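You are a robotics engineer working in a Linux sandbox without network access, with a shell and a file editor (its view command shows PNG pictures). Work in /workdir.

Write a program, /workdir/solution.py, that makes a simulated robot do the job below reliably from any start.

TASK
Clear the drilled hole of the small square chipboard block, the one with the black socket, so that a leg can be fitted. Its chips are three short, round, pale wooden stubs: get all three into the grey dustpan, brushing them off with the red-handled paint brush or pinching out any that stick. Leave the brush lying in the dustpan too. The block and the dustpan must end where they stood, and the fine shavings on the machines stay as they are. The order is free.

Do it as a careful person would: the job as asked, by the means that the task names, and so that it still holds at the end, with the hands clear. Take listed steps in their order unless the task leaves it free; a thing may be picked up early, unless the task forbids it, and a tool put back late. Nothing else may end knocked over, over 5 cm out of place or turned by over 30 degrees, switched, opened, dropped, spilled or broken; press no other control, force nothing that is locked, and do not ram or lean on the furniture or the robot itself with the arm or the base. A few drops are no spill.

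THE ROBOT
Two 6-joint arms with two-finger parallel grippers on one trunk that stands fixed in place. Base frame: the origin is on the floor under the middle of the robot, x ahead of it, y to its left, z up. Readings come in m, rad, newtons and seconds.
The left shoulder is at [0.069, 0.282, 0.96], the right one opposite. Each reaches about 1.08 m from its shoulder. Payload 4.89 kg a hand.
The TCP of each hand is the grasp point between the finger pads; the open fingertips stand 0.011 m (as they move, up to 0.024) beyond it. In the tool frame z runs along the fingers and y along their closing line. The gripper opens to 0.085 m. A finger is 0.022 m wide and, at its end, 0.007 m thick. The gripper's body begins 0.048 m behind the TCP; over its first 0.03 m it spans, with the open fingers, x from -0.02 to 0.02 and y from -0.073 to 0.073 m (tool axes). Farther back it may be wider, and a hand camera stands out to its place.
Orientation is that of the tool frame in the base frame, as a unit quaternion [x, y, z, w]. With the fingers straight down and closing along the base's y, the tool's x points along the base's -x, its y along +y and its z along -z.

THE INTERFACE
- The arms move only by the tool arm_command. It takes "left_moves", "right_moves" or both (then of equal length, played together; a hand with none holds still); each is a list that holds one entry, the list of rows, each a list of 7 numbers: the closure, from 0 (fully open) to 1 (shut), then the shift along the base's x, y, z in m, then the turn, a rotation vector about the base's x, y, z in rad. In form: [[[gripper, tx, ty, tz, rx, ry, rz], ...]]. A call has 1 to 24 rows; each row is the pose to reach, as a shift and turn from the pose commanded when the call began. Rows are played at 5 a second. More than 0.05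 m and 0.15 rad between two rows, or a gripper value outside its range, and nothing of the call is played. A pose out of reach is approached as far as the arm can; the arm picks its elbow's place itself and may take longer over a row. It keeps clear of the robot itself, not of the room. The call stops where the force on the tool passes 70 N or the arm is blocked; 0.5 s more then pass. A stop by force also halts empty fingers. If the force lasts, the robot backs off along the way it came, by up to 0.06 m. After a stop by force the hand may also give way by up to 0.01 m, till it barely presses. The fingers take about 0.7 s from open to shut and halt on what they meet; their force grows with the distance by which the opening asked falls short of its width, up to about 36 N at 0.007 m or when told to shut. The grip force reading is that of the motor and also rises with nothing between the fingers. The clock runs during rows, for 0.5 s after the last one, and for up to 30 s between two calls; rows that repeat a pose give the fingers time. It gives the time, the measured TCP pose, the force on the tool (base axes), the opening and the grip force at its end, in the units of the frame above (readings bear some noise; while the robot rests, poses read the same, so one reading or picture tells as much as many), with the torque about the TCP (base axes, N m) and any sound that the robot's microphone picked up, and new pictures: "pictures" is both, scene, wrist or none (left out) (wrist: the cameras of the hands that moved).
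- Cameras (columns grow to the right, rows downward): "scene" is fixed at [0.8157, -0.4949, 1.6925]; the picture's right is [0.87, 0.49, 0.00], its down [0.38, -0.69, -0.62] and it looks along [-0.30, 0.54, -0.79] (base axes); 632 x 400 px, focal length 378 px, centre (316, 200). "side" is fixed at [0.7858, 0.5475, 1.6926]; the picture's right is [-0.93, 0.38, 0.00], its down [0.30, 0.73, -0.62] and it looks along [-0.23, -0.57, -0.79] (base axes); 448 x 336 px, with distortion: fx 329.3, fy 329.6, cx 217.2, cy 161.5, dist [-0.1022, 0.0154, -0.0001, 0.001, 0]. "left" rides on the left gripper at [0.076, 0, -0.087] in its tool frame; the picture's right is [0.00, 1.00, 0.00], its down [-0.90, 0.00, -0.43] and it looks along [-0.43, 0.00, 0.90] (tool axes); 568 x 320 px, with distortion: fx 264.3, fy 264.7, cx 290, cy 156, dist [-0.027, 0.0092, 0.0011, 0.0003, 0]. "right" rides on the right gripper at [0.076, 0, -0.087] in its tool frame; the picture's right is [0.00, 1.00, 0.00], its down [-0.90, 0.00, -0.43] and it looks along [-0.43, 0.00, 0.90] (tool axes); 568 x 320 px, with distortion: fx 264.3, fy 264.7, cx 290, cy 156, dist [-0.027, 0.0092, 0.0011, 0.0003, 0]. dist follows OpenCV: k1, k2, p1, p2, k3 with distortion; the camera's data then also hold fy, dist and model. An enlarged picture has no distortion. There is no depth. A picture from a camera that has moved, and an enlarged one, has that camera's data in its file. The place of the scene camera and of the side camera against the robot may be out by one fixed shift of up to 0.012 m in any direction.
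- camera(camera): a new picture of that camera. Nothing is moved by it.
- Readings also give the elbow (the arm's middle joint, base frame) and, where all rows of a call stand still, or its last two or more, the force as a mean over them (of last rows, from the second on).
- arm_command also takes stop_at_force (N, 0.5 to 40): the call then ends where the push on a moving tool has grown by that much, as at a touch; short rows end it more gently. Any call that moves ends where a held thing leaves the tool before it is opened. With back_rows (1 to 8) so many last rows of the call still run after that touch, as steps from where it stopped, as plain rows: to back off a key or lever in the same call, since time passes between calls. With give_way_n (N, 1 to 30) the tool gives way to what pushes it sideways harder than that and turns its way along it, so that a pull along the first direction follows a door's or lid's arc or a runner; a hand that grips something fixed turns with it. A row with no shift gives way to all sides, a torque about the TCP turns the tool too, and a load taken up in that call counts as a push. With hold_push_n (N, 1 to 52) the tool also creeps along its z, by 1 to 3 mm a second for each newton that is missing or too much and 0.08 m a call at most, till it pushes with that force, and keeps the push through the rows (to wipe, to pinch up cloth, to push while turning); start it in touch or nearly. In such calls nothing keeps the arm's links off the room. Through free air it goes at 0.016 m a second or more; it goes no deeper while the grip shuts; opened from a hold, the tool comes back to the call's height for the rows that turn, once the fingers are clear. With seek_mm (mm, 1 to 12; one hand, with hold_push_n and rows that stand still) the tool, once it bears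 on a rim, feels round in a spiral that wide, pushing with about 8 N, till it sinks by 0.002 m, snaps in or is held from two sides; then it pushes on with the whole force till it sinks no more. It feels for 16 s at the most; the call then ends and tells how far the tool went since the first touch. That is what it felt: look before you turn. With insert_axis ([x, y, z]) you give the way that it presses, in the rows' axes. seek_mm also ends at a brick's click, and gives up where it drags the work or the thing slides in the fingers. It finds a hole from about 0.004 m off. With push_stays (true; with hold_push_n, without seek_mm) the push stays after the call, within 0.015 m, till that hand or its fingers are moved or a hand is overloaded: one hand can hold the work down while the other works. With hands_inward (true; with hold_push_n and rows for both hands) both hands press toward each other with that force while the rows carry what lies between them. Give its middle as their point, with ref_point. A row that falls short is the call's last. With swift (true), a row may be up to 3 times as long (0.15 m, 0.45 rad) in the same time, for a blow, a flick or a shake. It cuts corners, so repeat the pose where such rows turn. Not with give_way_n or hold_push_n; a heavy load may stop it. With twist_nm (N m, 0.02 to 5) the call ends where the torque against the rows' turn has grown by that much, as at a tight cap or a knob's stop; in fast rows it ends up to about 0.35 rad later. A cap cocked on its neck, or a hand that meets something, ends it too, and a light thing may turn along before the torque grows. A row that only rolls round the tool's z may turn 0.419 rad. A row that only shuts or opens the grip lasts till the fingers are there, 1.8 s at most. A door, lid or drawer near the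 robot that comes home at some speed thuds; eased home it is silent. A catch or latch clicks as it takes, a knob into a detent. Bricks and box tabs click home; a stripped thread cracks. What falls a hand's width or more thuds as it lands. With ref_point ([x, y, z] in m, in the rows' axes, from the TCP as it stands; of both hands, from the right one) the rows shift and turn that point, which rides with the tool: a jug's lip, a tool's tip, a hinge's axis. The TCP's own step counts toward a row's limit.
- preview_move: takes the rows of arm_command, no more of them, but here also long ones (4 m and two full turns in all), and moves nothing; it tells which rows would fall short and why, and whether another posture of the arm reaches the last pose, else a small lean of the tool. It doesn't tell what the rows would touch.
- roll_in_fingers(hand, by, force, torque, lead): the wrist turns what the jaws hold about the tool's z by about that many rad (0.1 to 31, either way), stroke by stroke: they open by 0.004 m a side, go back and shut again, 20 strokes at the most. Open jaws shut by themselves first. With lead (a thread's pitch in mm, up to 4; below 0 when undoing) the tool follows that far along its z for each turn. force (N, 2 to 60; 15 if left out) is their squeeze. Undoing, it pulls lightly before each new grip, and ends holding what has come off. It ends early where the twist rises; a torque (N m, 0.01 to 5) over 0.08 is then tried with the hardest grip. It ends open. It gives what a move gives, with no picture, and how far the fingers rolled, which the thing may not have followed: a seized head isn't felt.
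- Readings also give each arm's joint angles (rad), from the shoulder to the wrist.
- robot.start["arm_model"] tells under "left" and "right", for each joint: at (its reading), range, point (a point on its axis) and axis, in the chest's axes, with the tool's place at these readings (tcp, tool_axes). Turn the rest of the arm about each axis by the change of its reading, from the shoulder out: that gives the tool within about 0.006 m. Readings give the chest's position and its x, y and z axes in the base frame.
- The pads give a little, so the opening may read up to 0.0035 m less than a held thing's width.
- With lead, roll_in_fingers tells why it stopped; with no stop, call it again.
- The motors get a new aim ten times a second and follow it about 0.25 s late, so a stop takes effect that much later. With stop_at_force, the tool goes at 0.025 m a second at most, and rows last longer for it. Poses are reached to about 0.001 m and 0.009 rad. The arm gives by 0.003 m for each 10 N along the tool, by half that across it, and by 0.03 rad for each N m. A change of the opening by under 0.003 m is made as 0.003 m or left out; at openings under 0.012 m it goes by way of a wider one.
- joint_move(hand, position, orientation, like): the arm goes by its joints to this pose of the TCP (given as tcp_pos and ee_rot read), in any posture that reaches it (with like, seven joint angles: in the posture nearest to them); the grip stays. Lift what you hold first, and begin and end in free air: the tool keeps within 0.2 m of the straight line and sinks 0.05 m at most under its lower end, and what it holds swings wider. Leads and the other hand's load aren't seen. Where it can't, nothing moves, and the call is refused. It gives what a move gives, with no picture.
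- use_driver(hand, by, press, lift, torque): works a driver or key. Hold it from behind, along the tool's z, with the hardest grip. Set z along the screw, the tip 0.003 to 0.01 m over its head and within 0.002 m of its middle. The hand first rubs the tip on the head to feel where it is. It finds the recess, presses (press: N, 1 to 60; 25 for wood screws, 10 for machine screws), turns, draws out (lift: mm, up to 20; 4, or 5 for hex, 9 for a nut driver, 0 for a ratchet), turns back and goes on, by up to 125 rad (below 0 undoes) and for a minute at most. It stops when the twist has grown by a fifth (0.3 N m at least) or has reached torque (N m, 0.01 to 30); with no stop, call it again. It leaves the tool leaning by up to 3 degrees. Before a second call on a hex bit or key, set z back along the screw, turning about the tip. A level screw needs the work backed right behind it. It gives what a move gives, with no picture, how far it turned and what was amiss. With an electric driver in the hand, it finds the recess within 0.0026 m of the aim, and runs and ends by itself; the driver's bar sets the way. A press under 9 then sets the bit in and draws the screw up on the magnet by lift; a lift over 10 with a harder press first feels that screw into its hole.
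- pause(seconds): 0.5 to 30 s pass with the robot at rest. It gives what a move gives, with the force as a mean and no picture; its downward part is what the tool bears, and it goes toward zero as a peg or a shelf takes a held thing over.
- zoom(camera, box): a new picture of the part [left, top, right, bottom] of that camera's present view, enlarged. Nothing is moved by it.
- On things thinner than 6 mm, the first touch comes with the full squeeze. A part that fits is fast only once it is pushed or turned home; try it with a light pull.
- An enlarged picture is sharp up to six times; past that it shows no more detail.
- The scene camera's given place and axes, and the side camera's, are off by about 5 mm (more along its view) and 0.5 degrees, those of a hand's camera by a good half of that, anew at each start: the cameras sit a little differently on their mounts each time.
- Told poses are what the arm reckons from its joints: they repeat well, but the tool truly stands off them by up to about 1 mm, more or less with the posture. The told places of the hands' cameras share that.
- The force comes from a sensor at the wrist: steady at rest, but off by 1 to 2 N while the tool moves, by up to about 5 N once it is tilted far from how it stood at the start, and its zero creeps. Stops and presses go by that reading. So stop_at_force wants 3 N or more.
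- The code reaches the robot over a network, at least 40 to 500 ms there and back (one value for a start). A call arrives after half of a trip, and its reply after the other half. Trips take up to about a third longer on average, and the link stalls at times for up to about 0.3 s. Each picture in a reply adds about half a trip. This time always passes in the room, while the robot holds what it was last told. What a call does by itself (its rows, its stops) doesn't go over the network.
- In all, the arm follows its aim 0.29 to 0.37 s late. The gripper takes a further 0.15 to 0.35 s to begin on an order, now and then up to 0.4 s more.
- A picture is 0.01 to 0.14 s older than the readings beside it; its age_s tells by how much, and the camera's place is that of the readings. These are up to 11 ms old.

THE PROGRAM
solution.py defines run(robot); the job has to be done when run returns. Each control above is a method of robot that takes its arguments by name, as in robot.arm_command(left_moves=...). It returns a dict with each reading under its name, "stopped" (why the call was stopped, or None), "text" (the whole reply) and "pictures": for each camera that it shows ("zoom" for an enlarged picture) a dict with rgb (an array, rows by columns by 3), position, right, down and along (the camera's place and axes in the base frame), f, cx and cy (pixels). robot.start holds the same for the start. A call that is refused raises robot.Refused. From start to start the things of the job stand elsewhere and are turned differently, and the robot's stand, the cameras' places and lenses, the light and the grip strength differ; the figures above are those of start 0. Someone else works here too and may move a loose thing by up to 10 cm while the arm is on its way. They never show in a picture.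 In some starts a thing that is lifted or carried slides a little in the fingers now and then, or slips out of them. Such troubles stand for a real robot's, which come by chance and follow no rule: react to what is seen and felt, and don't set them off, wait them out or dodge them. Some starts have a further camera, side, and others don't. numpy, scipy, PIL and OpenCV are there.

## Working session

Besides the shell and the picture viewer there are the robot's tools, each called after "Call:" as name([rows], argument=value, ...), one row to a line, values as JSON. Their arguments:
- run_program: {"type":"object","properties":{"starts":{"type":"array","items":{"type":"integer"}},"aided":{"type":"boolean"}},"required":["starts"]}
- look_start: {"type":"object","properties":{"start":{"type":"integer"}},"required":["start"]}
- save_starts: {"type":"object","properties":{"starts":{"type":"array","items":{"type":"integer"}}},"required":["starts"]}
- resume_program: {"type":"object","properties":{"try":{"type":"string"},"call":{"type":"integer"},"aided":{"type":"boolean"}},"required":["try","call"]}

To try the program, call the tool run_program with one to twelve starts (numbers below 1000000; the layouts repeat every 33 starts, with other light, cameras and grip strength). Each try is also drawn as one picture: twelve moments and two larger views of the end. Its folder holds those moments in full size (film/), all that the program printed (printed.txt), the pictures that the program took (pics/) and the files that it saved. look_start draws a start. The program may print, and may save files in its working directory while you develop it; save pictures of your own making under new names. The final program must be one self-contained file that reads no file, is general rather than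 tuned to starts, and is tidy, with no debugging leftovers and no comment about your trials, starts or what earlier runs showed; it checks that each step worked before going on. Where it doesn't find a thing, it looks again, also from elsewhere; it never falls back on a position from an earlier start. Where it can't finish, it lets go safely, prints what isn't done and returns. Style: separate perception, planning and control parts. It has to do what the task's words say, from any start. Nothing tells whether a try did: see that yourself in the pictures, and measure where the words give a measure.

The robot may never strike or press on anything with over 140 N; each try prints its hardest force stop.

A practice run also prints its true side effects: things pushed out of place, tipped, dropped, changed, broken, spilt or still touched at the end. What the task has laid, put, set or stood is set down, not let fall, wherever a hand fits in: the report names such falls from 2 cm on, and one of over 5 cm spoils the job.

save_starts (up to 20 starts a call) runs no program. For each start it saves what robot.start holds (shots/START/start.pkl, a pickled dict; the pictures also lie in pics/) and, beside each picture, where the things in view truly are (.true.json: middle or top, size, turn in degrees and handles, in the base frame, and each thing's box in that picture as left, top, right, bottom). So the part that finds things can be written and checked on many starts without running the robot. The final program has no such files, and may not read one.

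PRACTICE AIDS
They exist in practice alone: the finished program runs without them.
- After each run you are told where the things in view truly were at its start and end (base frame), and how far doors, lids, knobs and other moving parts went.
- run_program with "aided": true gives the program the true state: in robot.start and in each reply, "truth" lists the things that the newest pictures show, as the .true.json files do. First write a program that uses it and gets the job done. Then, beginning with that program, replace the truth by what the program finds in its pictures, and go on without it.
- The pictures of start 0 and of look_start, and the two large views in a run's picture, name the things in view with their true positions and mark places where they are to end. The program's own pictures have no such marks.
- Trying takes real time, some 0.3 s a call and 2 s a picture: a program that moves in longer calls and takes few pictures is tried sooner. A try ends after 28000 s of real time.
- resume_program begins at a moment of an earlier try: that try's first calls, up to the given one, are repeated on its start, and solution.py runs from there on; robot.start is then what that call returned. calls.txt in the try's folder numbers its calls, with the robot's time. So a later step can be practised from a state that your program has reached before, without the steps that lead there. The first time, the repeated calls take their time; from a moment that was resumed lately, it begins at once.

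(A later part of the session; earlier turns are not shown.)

```bash
cd /workdir; sed -n 78,135p src/b_see.py
```

```text
        """A copy of this view in which a colour counts as rather absent within the outline of these points."""
        other = copy.copy(self)
        other.maps = {**self.maps, colour: self.maps[colour].copy()}
        self.fill(other.maps[colour], points, -0.5)
        return other

    def project(self, points):
        seen = (points - self.pos) @ self.axes
        x, y = np.moveaxis(seen[..., :2] / np.maximum(seen[..., 2:], 1e-3), -1, 0)
        k1, k2, p1, p2, k3 = self.lens
        r2 = np.minimum(x * x + y * y, 3)
        gain = 1 + r2 * (k1 + r2 * (k2 + r2 * k3))
        bent = np.stack([x * gain + 2 * p1 * x * y + p2 * (r2 + 2 * x * x),
                         y * gain + 2 * p2 * x * y + p1 * (r2 + 2 * y * y)], -1)
        return np.clip(bent * self.focal + self.centre, -1e4, 1e4)

    def on_level(self, pixels, z):
        """Where the rays through these pixels meet the level z."""
        flat = (np.asarray(pixels, float) - self.centre) / self.focal
        flat = cv2.undistortPoints(flat.reshape(-1, 1, 2), np.eye(3), self.lens)[:, 0]
        rays = np.c_[flat, np.ones(len(flat))] @ self.axes.T
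        return self.pos + rays * ((z - self.pos[2]) / rays[:, 2])[:, None]

    def read(self, colour, points):
        """The colour at these points, and 1 where they can be seen, else 0."""
        pixels = self.project(points if points.ndim == 3 else points[None]).astype(np.float32)
        value, seen = (cv2.remap(image, pixels, None, cv2.INTER_LINEAR).reshape(points.shape[:-1])
                       for image in (self.maps[colour], self.free))
        return value * seen, seen


def blend(readings):
    """The mean of the views' readings at each point over those that show it; 0 where none does."""
    values, seen = np.sum(list(readings), axis=0)
    return values / np.maximum(seen, 1)


def level_grid(centre, reach, step, z):
    """A square of points on the level z, as rows (x) by columns (y)."""
    offsets = np.arange(-round(reach / step), round(reach / step) + 1) * step
    return lattice(centre[0] + offsets, centre[1] + offsets, [z]).reshape(len(offsets), -1, 3)


class Shape:
    """What a thing looks like: level patches that are (weight > 0) or are not (< 0) of a colour."""

    def __init__(self, step, least_score, patches):
        self.step, self.least_score = step, least_score
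        self.size = max(np.hypot(*points[:, :2].T).max() for _, _, points in patches)
        total = sum(abs(weight) for _, weight, _ in patches)
        layers = {}
        for colour, weight, points in patches:
            weights = np.full(len(points), weight / total / len(points))
            layers.setdefault((colour, points[0, 2]), []).append(np.c_[points, weights])
        self.layers = {key: np.vstack(parts) for key, parts in layers.items()}

    def placed(self, points, pose, view):
        return pose.at(points)
```

```bash
cd /workdir; cat src/d_do.py
```

```text
# --------------------------------------------------------------------------------------------
# Control
# --------------------------------------------------------------------------------------------

Load = namedtuple('Load', 'grasp body origin')


class Arm:
    """One arm: its commands, its latest readings and what it holds."""

    def __init__(self, robot, side):
        self.robot, self.side = robot, side
        self.reach = Reach(robot.start, side)
        self.mount, self.closure, self.load = np.zeros(6), 0., None
        self.read(robot.start)
        self.parking = tool_pose((self.reach.shoulder[0] + 0.35, 1.5 * self.reach.shoulder[1], self.pose.pos[2]), 0)

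    def read(self, reply):
        self.pose = Pose(np.array(reply[self.side + '_tcp_pos']), Rotation.from_quat(reply[self.side + '_ee_rot']))
        self.opening = reply[self.side + '_width']

    def body(self):
        """The hand and its load as balls in the tool frame."""
        return laden_hand(self.load.grasp, self.load.body) if self.load else hand_body(self.opening)

    def look(self):
        return View(self.robot.camera(camera=self.side)['pictures'][self.side], self.pose, self.opening, self.mount)

    def play(self, poses, **options):
        """Run through the poses, a row each; tells whether the hand was stopped on the way."""
        for first in range(0, len(poses), 24):
            rows = [[self.closure, *(pose.pos - self.pose.pos), *(pose.rot * self.pose.rot.inv()).as_rotvec()]
                    for pose in poses[first:first + 24]]
            try:
                reply = self.robot.arm_command(**{self.side + '_moves': [np.array(rows).tolist()]}, **options)
            except self.robot.Refused as refusal:
                raise Trouble(f'a move was refused: {refusal}') from refusal
            self.read(reply)
            if self.load and (self.opening < 0.4 * self.load.grasp.width or 'left the tool' in str(reply['stopped'])):
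                self.load = None
                raise Trouble(f'the {self.side} hand lost what it held')
            if reply['stopped']:
                return True
        return False

    def follow(self, poses, **options):
        stopped = self.play(poses, **options)
        if poses and not stopped and not self.pose.near(poses[-1], 0.004, 0.03):
            stopped = self.play(self.reach.line([self.pose, poses[-1]])[:2])
        if stopped or (poses and not self.pose.near(poses[-1], 0.006, 0.04)):
            raise Trouble(f'the {self.side} hand did not get where it was sent')

    def move(self, *corners):
        self.follow(self.reach.line([self.pose, *corners]))

    def rise(self, height=HOVER):
        self.move(self.pose.shifted(height * UP))

    def feel(self, goal, force=4):
        """Creep toward the goal; tells whether a touch ended that. A touch far short of it has to come twice."""
        def creep():
            return self.play(self.reach.line([self.pose, goal], 0.004), stop_at_force=force)

        touched = creep()
        if touched and np.linalg.norm(goal.pos - self.pose.pos) > 0.01:
            self.rise(0.003)
            touched = creep()
        return touched

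    def set_jaws(self, opening):
        self.load = None
        if self.closure != (closure := float(np.clip(1 - opening / JAW_OPEN, 0, 1))):
            self.closure = closure
            self.play([self.pose])


class Job:
    """The steps of the job; each looks at what it has brought about before the next begins."""

    def __init__(self, robot):
        self.left, self.right = Arm(robot, 'left'), Arm(robot, 'right')
        self.bench = Bench()
        self.pan_home = self.block_home = self.doubted = None
        self.brush_hint, self.brush_laid = None, False
        self.sweeps_left = 2

    # ---- moving about ----

    def arms_for(self, point):
        return sorted((self.left, self.right), key=lambda arm: np.linalg.norm(point - arm.reach.shoulder))

    def park(self, arm):
        if not arm.pose.near(arm.parking, 0.02, 0.2):
            route = arm.reach.route(arm.pose, arm.parking, arm.body(), self.bench)
            if route is None:
                raise Trouble(f'the {arm.side} hand has no clear way back')
            arm.follow(route)

    def travel(self, arm, goals):
        """Take the hand to the first of the goals that it has a clear way to; tells whether there was one."""
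        for goal in goals:
            route = arm.reach.route(arm.pose, goal, arm.body(), self.bench)
            if route is not None:
                self.park(self.right if arm is self.left else self.left)
                arm.follow(route)
                return True
        return False

    def hover(self, arm, tool, height=HOVER):
        if not self.travel(arm, [tool.shifted(height * UP)]):
            raise NoWay(f'the {arm.side} hand has no clear way there')

    # ---- looking ----

    def views(self, arm, target, distance, yaws=(0,)):
        """A view of the target along each of these headings that the arm can look along."""
        arm.set_jaws(JAW_OPEN)
        bearing = arm.reach.bearing(target)
        return [arm.look() for yaw in yaws if self.travel(arm, viewpoints(target, distance, yaw, bearing))]

    def search(self, hint, distance, yaws):
        """Views of a place and then of places along the bench, the nearest first, as (place, views)."""
        along = self.bench.edge.at(lattice([0.15], np.arange(-0.9, 0.3, 0.2), [0]))
        hint = np.r_[hint[:2], self.bench.level]
        for target in [hint, *sorted(along, key=lambda place: np.linalg.norm(place - hint))]:
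            if views := self.views(self.arms_for(target - 0.1 * heading(-np.pi / 2))[0], target, distance, yaws):
                yield target, views

    def locate_block_roughly(self):
        """Find the block from high up, where the hand is safe while the bench's level is not known."""
        arm, start = self.left, self.left.pose
        for shift in ((0, 0, 0), (0.12, 0, 0), (0.08, -0.2, 0), (0.08, 0.15, 0), (-0.1, 0, 0)):
            arm.move(start.shifted(np.array(shift)))
            first = arm.look()
            if block := find_block_at_any_level(first):
                arm.move(tool_pose((block.pos[0] - 0.1, block.pos[1], start.pos[2]), -0.8))
                score, block = BLOCK.refine([first, arm.look()], block, 4)
                if score > BLOCK.least_score:
                    return block
        raise Trouble('the block was not found')

    def map_round_block(self, views):
        bench = self.bench
        centre = np.r_[bench.block.pos[:2], bench.level]
        bench.block = best_match(BLOCK.refine(views, Pose.level(centre, bench.block.yaw + turn))
                                 for turn in (0, np.pi / 2)).pose
        bench.edge = BENCH_EDGE.match(views, centre - (0.15, 0, 0), 0.12, NEARLY_SQUARE).pose
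        bench.machines = find_machine(BORER, BORER_BOXES, views, bench, centre)
        bench.stubs = find_stubs(views, bench, centre, 0.2)

    def survey_left(self):
        """Find the block and what is round it, feel the bench's level and calibrate the left camera."""
        arm, bench = self.left, self.bench
        self.right.move(self.right.parking)
        bench.block = self.locate_block_roughly()
        bench.level = bench.block.pos[2]
        views = self.views(arm, bench.block.pos, 0.25, (-1.4, 0, 1.4))
        if len(views) < 2:
            raise Trouble('the block is out of reach')
        bench.block = BLOCK.refine(views, bench.block, 4).pose
        bench.level = bench.block.pos[2]
        bench.level += calibrate(views, bench, bench.block.pos, known_level=False)[1]
        self.map_round_block(views)
        arm.set_jaws(0)
        if not (self.travel(arm, (spot.shifted(0.025 * UP) for spot in bare_spots(bench, views)))
                and arm.feel(arm.pose.shifted(-0.045 * UP))):
            raise Trouble('the bench was not felt')
        bench.level = arm.pose.pos[2] - fingertip_reach(0)
        arm.rise()
        arm.mount = calibrate(views, bench, bench.block.pos)[0]
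        self.map_round_block(views)
        self.block_home = bench.block

    def survey_right(self):
        """Find the machines, the pan and the brush before the right arm, and calibrate its camera."""
        arm, bench = self.right, self.bench
        centre = bench.edge.at((0.16, bench.edge.local(arm.reach.shoulder)[1], 0))
        views = self.views(arm, centre, 0.44, (1.2, -0.6, 0))
        if not views:
            raise Trouble('the bench is out of the right arm\'s reach')
        arm.mount = calibrate(views, bench, centre)[0]
        bench.machines += find_machine(PRESS, PRESS_BOXES, views, bench, centre)
        bench.machines += find_machine(SANDER, SANDER_BOXES, views, bench, centre)
        bench.pan, self.brush_hint = PAN.find(views, centre, 0.5, ANY_YAW), centre
        bench.brush = find_brush(views, bench, centre, 0.35)
        bench.pan = self.pan_home = bench.pan or self.seek_pan()
        bench.brush = bench.brush or self.seek_brush()

    def seek_pan(self):
        for target, views in self.search((self.bench.pan or self.bench.block).pos, 0.38, [0]):
            if pan := PAN.find(views, target, 0.3, ANY_YAW):
                return pan
        raise NoWay('the dustpan was not found')

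    def seek_brush(self):
        for target, views in self.search(self.brush_hint, 0.34, (1.2, -0.8, 0)):
            if brush := find_brush(views, self.bench, target, 0.25):
                return brush
        raise NoWay('the brush was not found')

    def inspect(self):
        """Look over the pan and the block; then look farther for whatever that does not show."""
        bench, arm = self.bench, self.left
        floor, block = bench.pan.at((-0.08, 0, 0)), bench.block.pos - 0.03 * bench.edge.rot.apply([0, 1, 0])
        views = self.views(arm, floor, 0.3, (1.2, 0, -1.2)) + self.views(arm, block, 0.24)
        if not views:
            raise NoWay('the left hand cannot look at the work')
        bench.block = find_block(views, bench)
        bench.pan = PAN.find(views, bench.pan.pos, 0.12, ANY_YAW) or self.seek_pan()
        self.brush_hint = bench.brush.pos if bench.brush else self.brush_hint
        bench.brush = find_brush(views, bench, floor, 0.13)
        around = bench.edge.at(lattice((0.08, 0.28), bench.edge.local(block)[1] + np.array([-0.35, 0]), [0]))
        for targets in ([], [block], around):
            views += [view for target in targets for view in self.views(arm, target, 0.28, (-1.2, 1.2))]
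            stubs = find_stubs(views, bench, (floor + block) / 2, 0.35)
            if len(stubs) == STUB_COUNT:
                break
        bench.note_stubs(stubs)
        bench.brush = bench.brush or self.seek_brush()

    # ---- handling ----

    def take(self, arm, shape, thing, grasp, body, height=HOVER):
        """Make sure from close by that the thing is still there, come down round it and grip it."""
        tool = grasp.on(thing)
        arm.set_jaws(grasp.opening)
        self.hover(arm, tool, height)
        if not (self.doubted and thing.near(self.doubted, 0.006, 0.1)) and not shape.shown(arm.look(), thing):
            self.doubted = thing
            raise Trouble('the thing is not where it was seen')
        if not arm.feel(tool) or arm.pose.near(tool, 0.003, 0.1):
            arm.set_jaws(0)
            if 0.6 * grasp.width < arm.opening < grasp.width + 0.01:
                arm.load = Load(grasp, body, thing)
                return
            arm.set_jaws(grasp.opening)
        self.bench.failed_grips.append(tool)
        raise Trouble('the fingers did not get a grip')

    def release(self, arm, height=HOVER):
        arm.set_jaws(min(arm.opening + 0.014, JAW_OPEN))
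        arm.rise(height)

    def put(self, arm, way, **options):
        """Take what the hand holds along a way that ends over its place, and set it down there by feel."""
        place = way[-1].shifted(-HOVER * UP)
        arm.follow(way + [place.shifted(0.01 * UP)], **options)
        arm.feel(place.shifted(-0.005 * UP))
        self.release(arm)

    def free_hands(self):
        """After a trouble, set down whatever is still held and lift the hands clear."""
        for arm in (self.left, self.right):
            with suppress(Trouble):
                if arm.load and arm.load.origin:
                    self.hover(arm, arm.load.origin * arm.load.grasp.tool)
                    self.put(arm, [arm.pose])
            with suppress(Trouble):
                if arm.load:
                    arm.feel(arm.pose.shifted((self.bench.level - arm.pose.pos[2]) * UP))
                    self.release(arm)
                elif arm.pose.pos[2] < self.bench.level + 0.1:
                    arm.rise()

    def slide(self, shape, thing, grasp, body, poses):
        """Grip a thing with the left hand, slide it over the bench through the tool's poses and let go."""
        arm = self.left
        self.take(arm, shape, thing, grasp, body, PAN_WALL)
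        arm.load = arm.load._replace(origin=None)
        arm.follow(poses)
        self.release(arm, PAN_WALL)

    def take_brush(self, arm, transfer):
        self.take(arm, BRUSH, self.bench.brush, transfer.grasp, BRUSH_BODY)
        self.bench.brush, self.brush_hint, self.brush_laid = None, transfer.place.pos, False

    def put_brush(self, arm, transfer, way=(), **options):
        self.put(arm, [*way, *transfer.way], **options)
        self.bench.brush, self.brush_laid = transfer.place, True

    # ---- the steps ----

    def move_brush(self, places):
        """Lay the brush at one of the places, with whichever hand can, or else anywhere in the pan."""
        bench = self.bench
        if bench.brush is None:
            raise NoWay('the brush is not in sight')
        grasps = carrying_grasps(bench)
        for wanted, arm in itertools.product((places, brush_places(bench)), self.arms_for(bench.brush.pos)):
            if transfer := plan_transfer(arm.reach, arm.pose, bench, bench.brush, BRUSH_BODY, grasps, wanted):
                self.take_brush(arm, transfer)
                return self.put_brush(arm, transfer)
        raise NoWay('no hand can take the brush')

    def slide_pan(self, goal):
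        """Slide the pan over the bench by its handle, with what lies in it."""
        poses = pan_slide(self.left.reach, self.bench, goal)
        if poses is None:
            raise NoWay('there is no room to slide the dustpan')
        self.slide(PAN, self.bench.pan, PAN_GRASP, PAN_OUTLINE, poses)
        self.bench.move_pan(goal)

    def slide_block_home(self):
        reach, bench = self.left.reach, self.bench
        home = Pose.level(self.block_home.pos, bench.block.yaw + wrap(4 * (self.block_home.yaw - bench.block.yaw)) / 4)
        for grasp in block_grasps(bench):
            poses = reach.line([grasp.on(bench.block), grasp.on(home)], 0.01)
            if fits(reach, bench, bench.block, grasp.on(bench.block), grasp.opening) and reach.follows(poses, bench):
                self.slide(BLOCK, bench.block, grasp, STUB_BODY, poses)
                bench.block = home
                return
        raise NoWay('the block cannot be slid back')

    def tip_error(self, spot):
        """Feel for a surface with the brush's tip; tells how much lower in the fingers the tip sits than meant."""
        arm, touching = self.left, sweeping_pose(spot, self.bench.pan)
        touched = arm.feel(touching.shifted(-0.012 * UP), 3)
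        error = arm.pose.pos[2] - touching.pos[2]
        if not touched or error > 0.01:
            raise Trouble('the brush has shifted in the fingers')
        return error * UP

    def sweep(self):
        """Take the brush, sweep the stubs to the back of the pan and lay the brush down before them."""
        arm, bench, line = self.left, self.bench, self.left.reach.line
        if not ready_to_sweep(arm.reach, bench):
            return self.move_brush(handover_places(bench))
        if (plan := plan_sweep(arm.reach, bench)) is None:
            raise NoWay('there is no room to sweep')

        def tools(*tips):
            return [sweeping_pose(tip + error, bench.pan) for tip in tips]

        def down_to(tip):
            return line([way[-1], *tools(raised(tip, bench), tip)]) + tools(tip)

        def stroke(path, row):
            return line(tools(*path), row) + tools(path[-1], raised(path[-1], bench))

        self.take_brush(arm, plan.lay_down)
        way, error = [arm.pose.shifted(HOVER * UP), arm.pose.shifted(2 * HOVER * UP)], np.zeros(3)
        for path in plan.flicks:
            arm.follow(way + down_to(plan.probe + 0.012 * UP), swift=True)
            error = self.tip_error(plan.probe)
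            way = line([arm.pose, *tools(path[0])]) + tools(path[0]) + stroke(path, FLICK_ROW)
        for path in plan.pushes:
            way += down_to(path[0]) + stroke(path, PUSH_ROW)
        self.put_brush(arm, plan.lay_down, way, swift=True)
        self.sweeps_left -= 1

    def pinch(self):
        """Pinch up a stray stub and lay it on a free part of the pan's floor."""
        bench = self.bench
        for stub in sorted(bench.stray_stubs(), key=lambda stub: -stub.pos[2]):
            for arm in self.arms_for(stub.pos + (0, 0.1, 0)):
                views = self.views(arm, stub.pos, 0.19, (-0.9, 0.3))
                seen = find_stubs(views, bench, stub.pos, 0.06) if views else []
                close = min(seen, key=lambda other: np.linalg.norm(other.pos - stub.pos), default=stub)
                bench.stubs = [close if other is stub else other for other in bench.stubs]
                stub = close
                grasps, places = stub_grasps(stub, bench, arm.reach.bearing(stub.pos)), stub_places(bench, stub)
                without_strays = replace(bench, stubs=bench.gathered_stubs())
                if transfer := plan_transfer(arm.reach, arm.pose, without_strays, stub, STUB_BODY, grasps, places):
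                    self.take(arm, STUB, stub, transfer.grasp, STUB_BODY)
                    bench.stubs.remove(stub)
                    drawn = arm.pose.shifted(draw_out(stub, bench))
                    way = arm.reach.line([arm.pose, drawn], 0.004) + [drawn, drawn.shifted(HOVER * UP)]
                    self.put(arm, way + transfer.way)
                    return bench.stubs.append(transfer.place)
        return self.make_room()

    def make_room(self):
        """Move the brush or the pan, whichever hides a stub or hems it in."""
        bench = self.bench
        if pinch_room(bench) < 0.004:
            if bench.brush and (places := other_brush_places(bench)):
                return self.move_brush(places)
            if goal := pan_aside(self.left.reach, bench):
                return self.slide_pan(goal)
        raise NoWay('no stub can be pinched')

    # ---- the course of the job ----

    def until(self, done, step, tries=8):
        """Do a step and inspect the outcome, over again until it is done; tells whether it is."""
        dead_ends = 0
        for _ in range(tries):
            if done() or dead_ends > 1:
                break
            for action in (step, self.inspect):
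                try:
                    action()
                except Trouble as trouble:
                    print(f'Setback: {trouble}.')
                    dead_ends += isinstance(trouble, NoWay)
                    self.free_hands()
        return done()

    def bring_pan(self, goal):
        return self.until(lambda: self.bench.pan.near(goal, 0.007, 0.05), lambda: self.slide_pan(goal), 4)

    def brush_stubs_off(self):
        """Hand the brush over in the pan, bring the pan's lip to the block and sweep."""
        bench = self.bench
        self.until(lambda: bench.brush and any(bench.brush.near(place, 0.025, 0.3) for place in handover_places(bench)),
                   lambda: self.move_brush(handover_places(bench)))
        if bench.brush_in_pan() and (dock := docked_pan(bench)) and self.bring_pan(dock):
            self.until(lambda: not (self.sweeps_left and set(plan_strokes(bench)[2]) & set(bench.stray_stubs())),
                       self.sweep, 5)

    def gather(self):
        """Get the brush, and every stub that the brush has left, into the pan."""
        bench = self.bench
        self.until(lambda: self.brush_laid and bench.brush_in_pan(), lambda: self.move_brush(brush_places(bench)))
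        self.until(lambda: len(bench.gathered_stubs()) == STUB_COUNT, self.pinch)

    def restore(self):
        """Bring the block and the pan back to where they stood."""
        self.until(self.block_is_home, self.slide_block_home, 3)
        self.bring_pan(self.pan_home)

    def block_is_home(self):
        return (np.linalg.norm(self.bench.block.pos - self.block_home.pos) < 0.012
                and abs(wrap(4 * (self.bench.block.yaw - self.block_home.yaw))) < 4 * 0.15)

    def left_undone(self):
        bench = self.bench
        gathered = len(bench.gathered_stubs())
        checks = [(gathered == STUB_COUNT, f'only {gathered} of {STUB_COUNT} stubs are seen in the dustpan'),
                  (bench.brush_in_pan(), 'the brush does not lie in the dustpan'),
                  (bench.pan.near(self.pan_home, 0.02, 0.2), 'the dustpan is not back in its place'),
                  (self.block_is_home(), 'the block is not in its place')]
        return [text for holds, text in checks if not holds]


def run(robot):
    job = Job(robot)
    try:
        job.survey_left()
        job.survey_right()
    except Trouble as trouble:
        undone = [f'nothing was cleared, since {trouble}']
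    else:
        job.brush_stubs_off()
        for _ in range(3):
            job.gather()
            job.restore()
        undone = job.left_undone()
    for arm in (job.left, job.right):
        with suppress(Trouble):
            job.park(arm)
    print('Not done: ' + '; '.join(undone) + '.' if undone else 'The stubs and the brush lie in the dustpan.')
```

```bash
cd /workdir; cat src/c_plan.py
```

```text
# --------------------------------------------------------------------------------------------
# Planning
# --------------------------------------------------------------------------------------------

@dataclass(frozen=True, eq=False)
class Grasp:
    """The tool's pose in a held thing's frame, the opening to come with, and the width to find.

    A hand that is short of room comes down aside of the thing, and its jaws draw the thing over.
    """
    tool: Pose
    opening: float
    width: float
    aside: float = 0.

    def on(self, thing):
        return thing * self.tool.shifted((0, self.aside, 0))


Transfer = namedtuple('Transfer', 'grasp place way')
Sweep = namedtuple('Sweep', 'probe flicks pushes lay_down')

HOVER = 0.03
TRAVEL_GAP = 0.012
BLADE_GAP, BLADE_PITCH, BLADE_RAISED = 0.0035, np.radians(45), SOCKET_TOP + 0.025
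STROKE_END = -0.04
FLICK_ROW, PUSH_ROW = 0.149, 0.024
PAN_GRASP = Grasp(tool_pose((0.072, 0, 0.045), np.pi), 0.055, 2 * PAN_HANDLE_HALF)

STUB_BODY = balls(lattice(np.linspace(-0.015, 0.015, 5), [0], [0]), STUB_RADIUS)
BRUSH_BODY = balls(np.array([(x, side * max(brush_half_width(x) - 0.008, 0), 0.008)
                             for x in np.linspace(-0.102, 0.102, 25) for side in (-1, 0, 1)]), 0.008)
PAN_OUTLINE = balls(np.vstack([lattice(np.linspace(PAN_LIP, PAN_BACK, 15), (-PAN_HALF, PAN_HALF), [0.01]),
                               lattice((PAN_LIP, PAN_BACK), np.linspace(-PAN_HALF, PAN_HALF, 17), [0.01]),
                               lattice(np.linspace(PAN_BACK, PAN_END, 9), (-0.011, 0.011), [0.04])]))


def best_first(ranked):
    """The items of (merit, item) pairs by falling merit."""
    return [item for _, item in sorted(ranked, key=lambda pair: -pair[0])]


def carried(pose, body):
    return np.c_[pose.at(body[:, :3]), body[:, 3]]


def hand_body(opening):
    """The hand as balls in the tool frame."""
    inner, tip = opening / 2, fingertip_reach(opening)
    half = np.vstack([balls(lattice(np.linspace(-0.011, 0.011, 5), (inner, inner + 0.007), (tip, tip - 0.0065))),
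                      balls(lattice((-0.011, 0, 0.011), (inner, inner + 0.013), tip - np.array([0.0065, 0.02, 0.035]))),
                      [(0, inner + 0.012, tip - 0.052, 0.019), (0, 0.04 + 0.11 * opening, -0.068, 0.024)]])
    return np.vstack([half, half * (1, -1, 1, 1), balls(lattice([0], [0], (-0.09, -0.12, -0.15, -0.18)), 0.044),
                      [(*HAND_CAMERA - (0, 0, 0.013), 0.036)]])


def laden_hand(grasp, body):
    """The hand with a thing in its grasp, as balls in the tool frame."""
    return np.vstack([hand_body(grasp.width), carried(grasp.tool.inverse(), body)])


class Reach:
    """One arm's kinematics: which poses it can take, and by which way."""

    def __init__(self, start, side):
        model = start['arm_model'][side]
        chest = Pose(np.array(start['chest position']), Rotation.from_matrix(np.array(start['chest axes']).T))
        turning = np.any(model['axis'], axis=1)
        self.rest, self.limits, points, axes = (np.array(model[key])[turning]
                                                for key in ('at', 'range', 'point', 'axis'))
        self.points, self.axes = chest.at(points), chest.rot.apply(axes / np.linalg.norm(axes, axis=1)[:, None])
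        self.tool = chest * Pose(np.array(model['tcp']), Rotation.from_matrix(np.array(model['tool_axes']).T))
        self.shoulder = self.points[1]

    def forward(self, joints):
        """A point on each joint's axis, each axis, and the tool's pose."""
        turns = Rotation.from_rotvec(self.axes * (joints - self.rest)[:, None]).as_matrix()
        matrix, shift, points, axes = np.eye(3), np.zeros(3), [], []
        for point, axis, turn in zip(self.points, self.axes, turns):
            points.append(matrix @ point + shift)
            axes.append(matrix @ axis)
            shift, matrix = shift + matrix @ (point - turn @ point), matrix @ turn
        return np.array(points), np.array(axes), Pose(shift, Rotation.from_matrix(matrix)) * self.tool

    def solve(self, pose, joints):
        """The joint angles near these that reach the pose, with the elbow bent and the wrist not flat; or None."""
        for _ in range(30):
            points, axes, tool = self.forward(joints)
            error = np.r_[pose.pos - tool.pos, 0.3 * (pose.rot * tool.rot.inv()).as_rotvec()]
            if np.linalg.norm(error) < 0.001:
                within = (self.limits[:, 0] + 0.06 < joints) & (joints < self.limits[:, 1] - 0.06)
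                return joints if within.all() and joints[2] > 0.25 and np.sin(joints[4]) > 0.25 else None
            jacobian = np.c_[np.cross(axes, tool.pos - points), 0.3 * axes].T
            change = jacobian.T @ np.linalg.solve(jacobian @ jacobian.T + 1e-4 * np.eye(6), error)
            joints = joints + change * min(1, 0.4 / np.abs(change).max())
            joints[2], joints[5] = max(joints[2], 0.05), wrap(joints[5])
        return None

    def bearing(self, point):
        return np.arctan2(*(point - self.shoulder)[1::-1])

    def attitude(self, pose):
        """The tool's lean ahead and aside, and its yaw as counted within the last joint's range."""
        axis = pose.rot.apply(UP)
        lean, toward = np.arccos(np.clip(-axis[2], -1, 1)), np.arctan2(axis[1], axis[0])
        yaw = (pose.rot.inv() * tool_pose(pose.pos, 0, lean, toward).rot).as_rotvec()[2]
        return np.r_[lean * heading(toward - yaw)[:2], self.bearing(pose.pos) + wrap(yaw - self.bearing(pose.pos))]

    def line(self, corners, step=0.046):
        """Poses from the first corner, left out, through the others, a row apart."""
        poses = []
        for start, end in zip(corners, corners[1:]):
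            first, last = (np.r_[corner.pos, self.attitude(corner)] for corner in (start, end))
            rows = max(np.linalg.norm(last[:3] - first[:3]) / step, np.linalg.norm(last[3:] - first[3:]) / 0.135)
            poses += [tool_pose(row[:3], row[5], np.hypot(*row[3:5]), np.arctan2(row[4], row[3]) + row[5])
                      for row in np.linspace(first, last, int(np.ceil(rows - 1e-6)) + 1)[1:]]
        return poses

    def follows(self, poses, bench):
        """Whether the arm reaches these poses one after another with its links clear of the machines."""
        joints, links = self.rest, []
        for pose in poses:
            solved = self.solve(pose, joints)
            if solved is None or (links and np.abs(solved - joints).max() > 0.6):
                return False
            joints = solved
            elbow, wrist, cross = self.forward(joints)[0][2:5]
            links += [np.linspace(elbow, wrist, 7), np.linspace(cross, pose.at((0, 0, -0.242)), 3)]
        return not links or clearance(balls(np.vstack(links), 0.06), bench.machines + [bench.slab()]) > 0.005

    def route(self, start, goal, body, bench, but=()):
        """A short way with room to spare between two poses for a hand of this bulk, or None."""
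        solids = bench.solids(but) + [bench.slab()]

        def room(corners):
            swept = [carried(pose, body) for pose in [corners[0], *self.line(corners, 0.015)]]
            return min(clearance(np.vstack(swept), solids), TRAVEL_GAP)

        def way_up(end, top):
            axes, ranked = Rotation.from_euler('z', self.bearing(end.pos)), []
            for step, back in itertools.product(((0, 0), (0, 0.04), (0, -0.04), (-0.08, 0)), (0, 0.15)):
                aside = end.shifted(axes.apply([*step, 0]))
                way = [end, aside, aside.shifted(axes.apply([-back, 0, top - end.pos[2]]))]
                ranked.append((room(way) - 0.02 * (np.hypot(*step) + back), way))
            return next((way for way in best_first(ranked) if self.follows(self.line(way), bench)), [end])

        def ways():
            yield [start, goal]
            for lift in (0, 0.03, 0.06, 0.12, 0.2):
                out, back = (way_up(end, max(start.pos[2], goal.pos[2]) + lift) for end in (start, goal))
                yield out + back[::-1]
            drawn_in = [end.shifted(-0.2 * heading(self.bearing(end.pos))) for end in (out[-1], back[-1])]
            yield out + drawn_in + back[::-1]

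        if room([goal]) < 0.002 or not self.follows([goal], bench):
            return None
        ample = min(room([start]), room([goal])) - 0.002
        best, best_room = None, min(0.003, ample)
        for corners in ways():
            poses, gap = self.line(corners), room(corners)
            if gap > best_room and self.follows(poses, bench):
                best, best_room = poses, gap
                if gap > ample:
                    break
        return best


def viewpoints(target, distance, yaw, bearing):
    """Tool poses that show the target between the fingers and the picture's top, the plainest first."""
    ahead = HAND_CAMERA + distance * np.array([-0.34, 0, 0.94])
    for lean, turn in itertools.product((0, 0.25, 0.5), (0, -0.4, 0.4)):
        rot = tool_pose(target, yaw + turn, lean, bearing).rot
        yield Pose(target - rot.apply(ahead), rot)


def bare_spots(bench, views):
    """Tool poses with the shut fingers on bare wood near the block and clear of it."""
    spots = level_grid(bench.block.pos, 0.14, 0.02, bench.level).reshape(-1, 3)
    around = spots[:, None] + lattice((-0.02, 0, 0.02), (-0.02, 0, 0.02), [0])
    spots = spots[blend(view.read('wood', around) for view in views).min(axis=1) > 0.3]
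    poses = [tool_pose(spot + fingertip_reach(0) * UP, 0) for spot in spots]
    solids = bench.solids()
    return sorted(poses, key=lambda pose: np.linalg.norm(pose.pos - bench.block.pos)
                  - 5 * min(clearance(carried(pose, hand_body(0)), solids), 0.03))


def brush_grasp(x, lean, flipped, play, aside=0.):
    """The jaws across the lying brush at x, leaning toward its tip, the fingertips just off the floor."""
    width = 2 * brush_half_width(x + np.array([-0.008, 0.008])).max()
    tool = tool_pose((x + 0.005 * np.sin(lean), 0, 0.002 + 0.011 * abs(np.sin(lean))), np.pi * flipped, lean)
    return Grasp(tool.shifted(-tool.rot.apply(UP) * fingertip_reach(width)),
                 min(width + 2 * (play + abs(aside)), JAW_OPEN), width, aside)


def carrying_grasps(bench):
    """Grasps on the brush: upright and at its waist by choice, others where they have more room."""
    ranked = []
    for x, lean, flipped, (play, aside) in itertools.product(
            (-0.035, -0.075, 0.037, 0.075), np.radians(range(-45, 46, 15)), (False, True),
            ((0.012, 0), (0.006, 0), (0.006, 0.011), (0.006, -0.011))):
        grasp = brush_grasp(x, lean, flipped, play, aside)
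        room = finger_room(bench, bench.brush, grasp.on(bench.brush), grasp.opening)
        cost = 0.04 * abs(x + 0.035) + 0.003 * abs(lean) + 0.2 * abs(aside) - 0.4 * play
        ranked.append((min(room, 0.015) - cost, grasp))
    return best_first(ranked)


def stub_grasps(stub, bench, bearing):
    """Pinches across the stub and over its ends, the ones with most room for the fingers first."""
    fixed = replace(bench, stubs=[]).solids() + [bench.slab(), bench.pan_floor()]
    pinches = [(0, x, 0, opening, 2 * STUB_RADIUS) for x in (0, -0.008, 0.008, -0.016, 0.016)
               for opening in (0.026, 0.018)]
    depths = (0.012, 0.008, 0.005, 0.002)
    if abs(stub.pitch) < 0.15:
        pinches += [(np.pi / 2, 0, y, 0.052, 2 * STUB_HALF) for y in (0, -0.005, 0.005, -0.009, 0.009)]
        depths = (0.0035, 0.002)
    ranked = []
    for (turn, x, y, opening, width), lean, depth in itertools.product(pinches, (0, 0.25, 0.5), depths):
        yaw = bearing + wrap(2 * (stub.yaw + turn - bearing)) / 2
        tool = tool_pose(stub.at((x, y, 0)) + (0.011 * np.sin(lean) - depth) * UP, yaw, lean, yaw)
        tool = tool.shifted(-tool.rot.apply(UP) * fingertip_reach(width))
        if clearance(carried(tool, hand_body(width)), fixed) > 0.0005:
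            merit = (min(finger_room(bench, stub, tool, opening), 0.004) + 0.2 * min(opening - width, 0.016)
                     + 0.3 * min(depth, 0.008) - 0.1 * abs(x + y) - 0.004 * lean)
            ranked.append((merit, Grasp(stub.inverse() * tool, opening, width)))
    return best_first(ranked)


def draw_out(stub, bench):
    """The level shift that frees a gripped stub from under the socket's flange before it is lifted."""
    away = (stub.pos - bench.block.pos) * (1, 1, 0)
    beside_socket = SOCKET_RADIUS < np.linalg.norm(away) < SOCKET_RADIUS + STUB_HALF + 0.008
    return away * (0.012 / np.linalg.norm(away) if beside_socket else 0)


def places_in_pan(bench, thing, body, height, spots, yaws):
    """Poses for a thing on the pan's floor, those farthest from the walls and from other things first."""
    others = replace(bench, pan=None).solids([thing])
    strays = [Solid(stub, -STUB_SIZE, STUB_SIZE) for stub in bench.stray_stubs() if stub is not thing]
    walls = [Solid(bench.pan, *box) for box in PAN_BOXES]
    ranked = []
    for (x, y, _), yaw in itertools.product(spots, yaws):
        place = bench.pan * Pose.level((x, y, PAN_FLOOR + height), yaw)
        lying = carried(place, body)
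        if in_pan(bench.pan, lying[:, :3], 0, PAN_LIP).all() and clearance(lying, walls) > 0.006:
            room = clearance(lying, others)
            merit = (min(room, 0.014) - 0.05 * (room < 0.002) + min(clearance(lying, walls), 0.014)
                     + 0.2 * min(clearance(lying, strays), 0.04) - 0.1 * np.hypot(x + 0.04, y))
            ranked.append((merit, place))
    return best_first(ranked)


def stub_places(bench, stub):
    places = places_in_pan(bench, stub, STUB_BODY, STUB_RADIUS,
                           lattice(np.arange(-0.08, 0.011, 0.015), np.arange(-0.075, 0.076, 0.025), [0]),
                           np.radians(np.arange(0, 360, 45)))
    others = bench.solids([stub])
    return [place for place in places if clearance(carried(place, STUB_BODY), others) > 0.004]


def brush_places(bench):
    return places_in_pan(bench, bench.brush, BRUSH_BODY, 0,
                         lattice(np.arange(-0.088, -0.03, 0.011), np.arange(-0.07, 0.071, 0.014), [0]),
                         np.radians(np.arange(0, 360, 10)))


def handover_places(bench):
    """Poses for the brush aslant in the pan with its bristles at the lip, from which it can sweep."""
    return [bench.pan * Pose.level((-0.07, 0, PAN_FLOOR), np.radians(yaw)) for yaw in (135, 225, 125, 235)]


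def finger_room(bench, thing, tool, opening):
    """The hand's least gap to other things as it comes down to this pose with its jaws at this opening."""
    hand = [carried(tool.shifted(rise * UP), hand_body(opening)) for rise in (HOVER, 0.015, 0.003)]
    return clearance(np.vstack(hand), bench.solids([thing]))


def fits(reach, bench, thing, tool, opening):
    return finger_room(bench, thing, tool, opening) > 0.002 and reach.follows([tool.shifted(HOVER * UP), tool], bench)


def plan_carry(reach, start, bench, thing, body, grasp, places):
    """One of the first places where the hand can let go, by choice a near one, with the way there; or None."""
    fitting = (place for place in places if fits(reach, bench, thing, place * grasp.tool, grasp.width + 0.014))
    ranked = [(-len(reach.line([start, place * grasp.tool])) - 1.5 * rank, place)
              for rank, place in enumerate(itertools.islice(fitting, 8))]
    for place in best_first(ranked)[:3]:
        way = reach.route(start, (place * grasp.tool).shifted(HOVER * UP), laden_hand(grasp, body), bench, [thing])
        if way is not None:
            return Transfer(grasp, place, [start, *way])
    return None


def plan_transfer(reach, start, bench, thing, body, grasps, places):
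    """A grasp and a place for a thing: of the first that can be done, one with a short, low carry; or None."""
    def transfers():
        for grasp in sorted(grasps, key=lambda grasp: bench.failures_near(grasp.on(thing))):
            above = grasp.on(thing).shifted(HOVER * UP)
            if (fits(reach, bench, thing, grasp.on(thing), grasp.opening)
                    and (transfer := plan_carry(reach, above, bench, thing, body, grasp, places))
                    and reach.route(start, above, hand_body(grasp.opening), bench) is not None):
                yield transfer

    ranked = [(-len(transfer.way) - 40 * max(pose.pos[2] for pose in transfer.way) - 2 * rank, transfer)
              for rank, transfer in enumerate(itertools.islice(transfers(), 10))]
    return next(iter(best_first(ranked)), None)


def docked_pan(bench):
    """The pan's pose with its lip at the side of the block that faces it, before the stubs if the machines allow."""
    sides = bench.block.yaw + np.pi / 2 * np.arange(4)
    side = np.argmax([heading(yaw) @ (bench.pan.pos - bench.block.pos) for yaw in sides])
    lip = Pose.level(bench.block.pos + (BLOCK_HALF[side % 2] + 0.005) * heading(sides[side]), sides[side])
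    middle = np.mean([lip.local(thing.pos)[1] for thing in [bench.block, *bench.stubs]])
    poses = (lip * Pose.level((-PAN_LIP, y, 0), 0)
             for y in sorted(np.arange(-0.07, 0.071, 0.005), key=lambda y: abs(y - 3 * middle)))
    return next((pose for pose in poses if clearance(carried(pose, PAN_OUTLINE), bench.machines) > 0.018
                 and bench.edge.local(pose.pos)[0] > 0.07), None)


def pan_slide(reach, bench, goal):
    """The tool's poses that slide the pan to a goal, swinging its handle round by the robot's side; or None."""
    start = bench.pan
    first, last = (bench.edge.yaw + (pose.yaw - bench.edge.yaw) % (2 * np.pi) for pose in (start, goal))
    solids = replace(bench, pan=None, stubs=[], brush=None if bench.brush_in_pan() else bench.brush).solids()
    if abs(last - first) < 0.4:
        options = [[start, goal]]
    else:
        swing = [Pose.level(0.062 * heading(yaw), yaw) for yaw in np.linspace(first, last, 27)]
        pivots = (start.pos + goal.pos) / 2 + lattice(np.linspace(-0.08, 0.08, 21), np.linspace(-0.06, 0.06, 7), [0])
        outline = np.vstack([carried(pose, PAN_OUTLINE) for pose in swing])

        def room(pivot):
            return min(clearance(outline + np.r_[pivot, 0], solids), bench.edge.local(pivot)[0] - 0.04, 0.03)

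        options = [[start, *(pose.shifted(pivot) for pose in swing), goal]
                   for pivot in sorted(pivots, key=room, reverse=True)[:10] if room(pivot) > 0.003]
    for corners in options:
        poses = reach.line([corner * PAN_GRASP.tool for corner in corners], 0.015)
        outline = [carried(pose * PAN_GRASP.tool.inverse(), PAN_OUTLINE) for pose in poses]
        if not poses or (clearance(np.vstack(outline), solids) > -0.004
                         and reach.follows(poses + [poses[-1].shifted(PAN_WALL * UP)], bench)):
            return poses
    return None


def block_grasps(bench):
    """Grasps on the block's socket, by which the block can be slid."""
    return [Grasp(tool_pose((0, 0, BLOCK_TOP + 0.005 + fingertip_reach(2 * SOCKET_RADIUS)), yaw - bench.block.yaw),
                  0.065, 2 * SOCKET_RADIUS) for yaw in (0, -0.8, 0.8)]


SWEEPING_GRASP = brush_grasp(0.034, np.radians(20), True, 0.008)
# The tool's pose with the brush's tip at the origin of axes like the pan's; the handle leads, over the pan.
SWEEPING_TOOL = (Pose.level((0, 0, 0), np.pi, BLADE_PITCH) * Pose.level((-BRUSH_HALF, 0, -0.002), 0)
                 * SWEEPING_GRASP.tool)
SWEEPING_BODY = carried(SWEEPING_TOOL, laden_hand(SWEEPING_GRASP, BRUSH_BODY))


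def sweeping_pose(tip, pan):
    return Pose(tip, pan.rot) * SWEEPING_TOOL


def raised(tip, bench):
    """A point over this one, where the brush's tip passes above the block and the stubs."""
    return np.r_[tip[:2], bench.level + BLADE_RAISED]


def sweeping_room(start, end, pan, solids):
    """The room round the brush and the hand as the tip goes from one point to another."""
    return clearance(np.vstack([carried(Pose(tip, pan.rot), SWEEPING_BODY) for tip in np.linspace(start, end, 30)]),
                     solids)


def probe_spot(bench):
    """The spot on the block's top with the most room for the brush's tip to feel its way down."""
    spots = bench.block.pos + bench.pan.rot.apply(lattice([-0.047], np.arange(-0.06, 0.061, 0.01), [BLOCK_TOP]))
    solids = bench.solids([bench.brush])
    return max(spots, key=lambda spot: sweeping_room(spot + 0.01 * UP, spot + 0.02 * UP, bench.pan, solids))


def flick_for(stub, bench):
    """The tip's path for a quick stroke from the block into the pan; None if the brush cannot get behind the stub."""
    pan, height = bench.pan, bench.support(stub.pos[None])[0]
    if not height > PAN_FLOOR or abs(stub.pitch) > 0.15:
        return None
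    x, y, _ = pan.local(stub.pos)
    fixed = replace(bench, stubs=[], brush=None).solids()
    for aside, run_up in itertools.product(sorted(np.arange(-0.018, 0.019, 0.003), key=abs), (0.1, 0.08, 0.06)):
        stops = np.minimum(x - run_up + FLICK_ROW * np.arange(3), STROKE_END)
        path = pan.at(lattice(stops, [y + aside], [height + BLADE_GAP]))
        if sweeping_room(path[0], path[-1], pan, fixed) > 0.0047:
            return path
    return None


def push_along(point, pan):
    """The tip's path for a slow stroke up the pan's lip and over its floor, in the lane of a point."""
    lane = np.clip(pan.local(point)[1], -0.07, 0.07)
    path = [(PAN_LIP + 0.012, lane, 0.002), (PAN_STRIP, lane, PAN_FLOOR), (STROKE_END, lane, PAN_FLOOR)]
    return pan.at(path) + BLADE_GAP * UP


def plan_strokes(bench):
    """The flicks and the pushes that bring the stubs to the back of the pan, and the stubs that they move."""
    flicks, pushes, moved = [], [], []
    for stub in sorted(bench.stray_stubs(STROKE_END - 0.008), key=lambda stub: -stub.pos[2]):
        flick = flick_for(stub, bench)
        if flick is not None:
            flicks.append(flick)
        if flick is not None or in_pan(bench.pan, stub.pos[None], 0.025, PAN_LIP + 0.012)[0]:
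            pushes.append(push_along(stub.pos if flick is None else flick[-1], bench.pan))
            moved.append(stub)
    return flicks, pushes, moved


def plan_sweep(reach, bench):
    """A whole sweep, up to laying the brush down before the swept stubs; None if it cannot be made."""
    flicks, pushes, moved = plan_strokes(bench)
    probe, pan = probe_spot(bench), bench.pan
    tips = [raised(probe, bench), *(tip for path in flicks + pushes for tip in path), raised(pushes[-1][-1], bench)]
    poses = [SWEEPING_GRASP.on(bench.brush), *(sweeping_pose(tip, pan) for tip in tips)]
    swept = [Pose.level(path[-1] + (STUB_HALF + 0.006) * pan.axis, pan.yaw) for path in pushes]
    after = replace(bench, stubs=[stub for stub in bench.stubs if stub not in moved] + swept)
    lay_down = plan_carry(reach, poses[-1], after, bench.brush, BRUSH_BODY, SWEEPING_GRASP, brush_places(after))
    return Sweep(probe, flicks, pushes, lay_down) if lay_down and reach.follows(reach.line(poses), bench) else None


def ready_to_sweep(reach, bench):
    """Whether the brush lies flat with its bristles toward the lip, and the hand has room at its ferrule."""
    brush = bench.brush
    return (bench.brush_in_pan() and abs(brush.pitch) < 0.1 and brush.axis @ bench.pan.axis < 0
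            and fits(reach, bench, brush, SWEEPING_GRASP.on(brush), SWEEPING_GRASP.opening))


def pinch_room(bench):
    """The most room that the fingers have at any of the stray stubs."""
    return max((finger_room(bench, stub, grasp.on(stub), grasp.opening)
                for stub in bench.stray_stubs() for grasp in stub_grasps(stub, bench, 0)[:5]), default=-1)


def other_brush_places(bench):
    """Places for the brush that bare what it now lies over and leave room to pinch a stray stub."""
    places = (place for place in brush_places(bench) if not place.near(bench.brush, 0.03, 0.6))
    return [place for place in itertools.islice(places, 24)
            if not bench.stray_stubs() or pinch_room(replace(bench, brush=place)) > 0.004]


def pan_aside(reach, bench):
    """A pose close by that the pan can be slid to and that leaves room to pinch a stray stub, or None."""
    ranked = []
    for direction in np.radians(np.arange(0, 360, 45)):
        goal = bench.pan.shifted(0.045 * heading(bench.pan.yaw + direction))
        room = pinch_room(replace(bench).move_pan(goal))
        if room > 0.004 and bench.edge.local(goal.pos)[0] > 0.04 and pan_slide(reach, bench, goal):
            ranked.append((room, goal))
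    return next(iter(best_first(ranked)), None)
```

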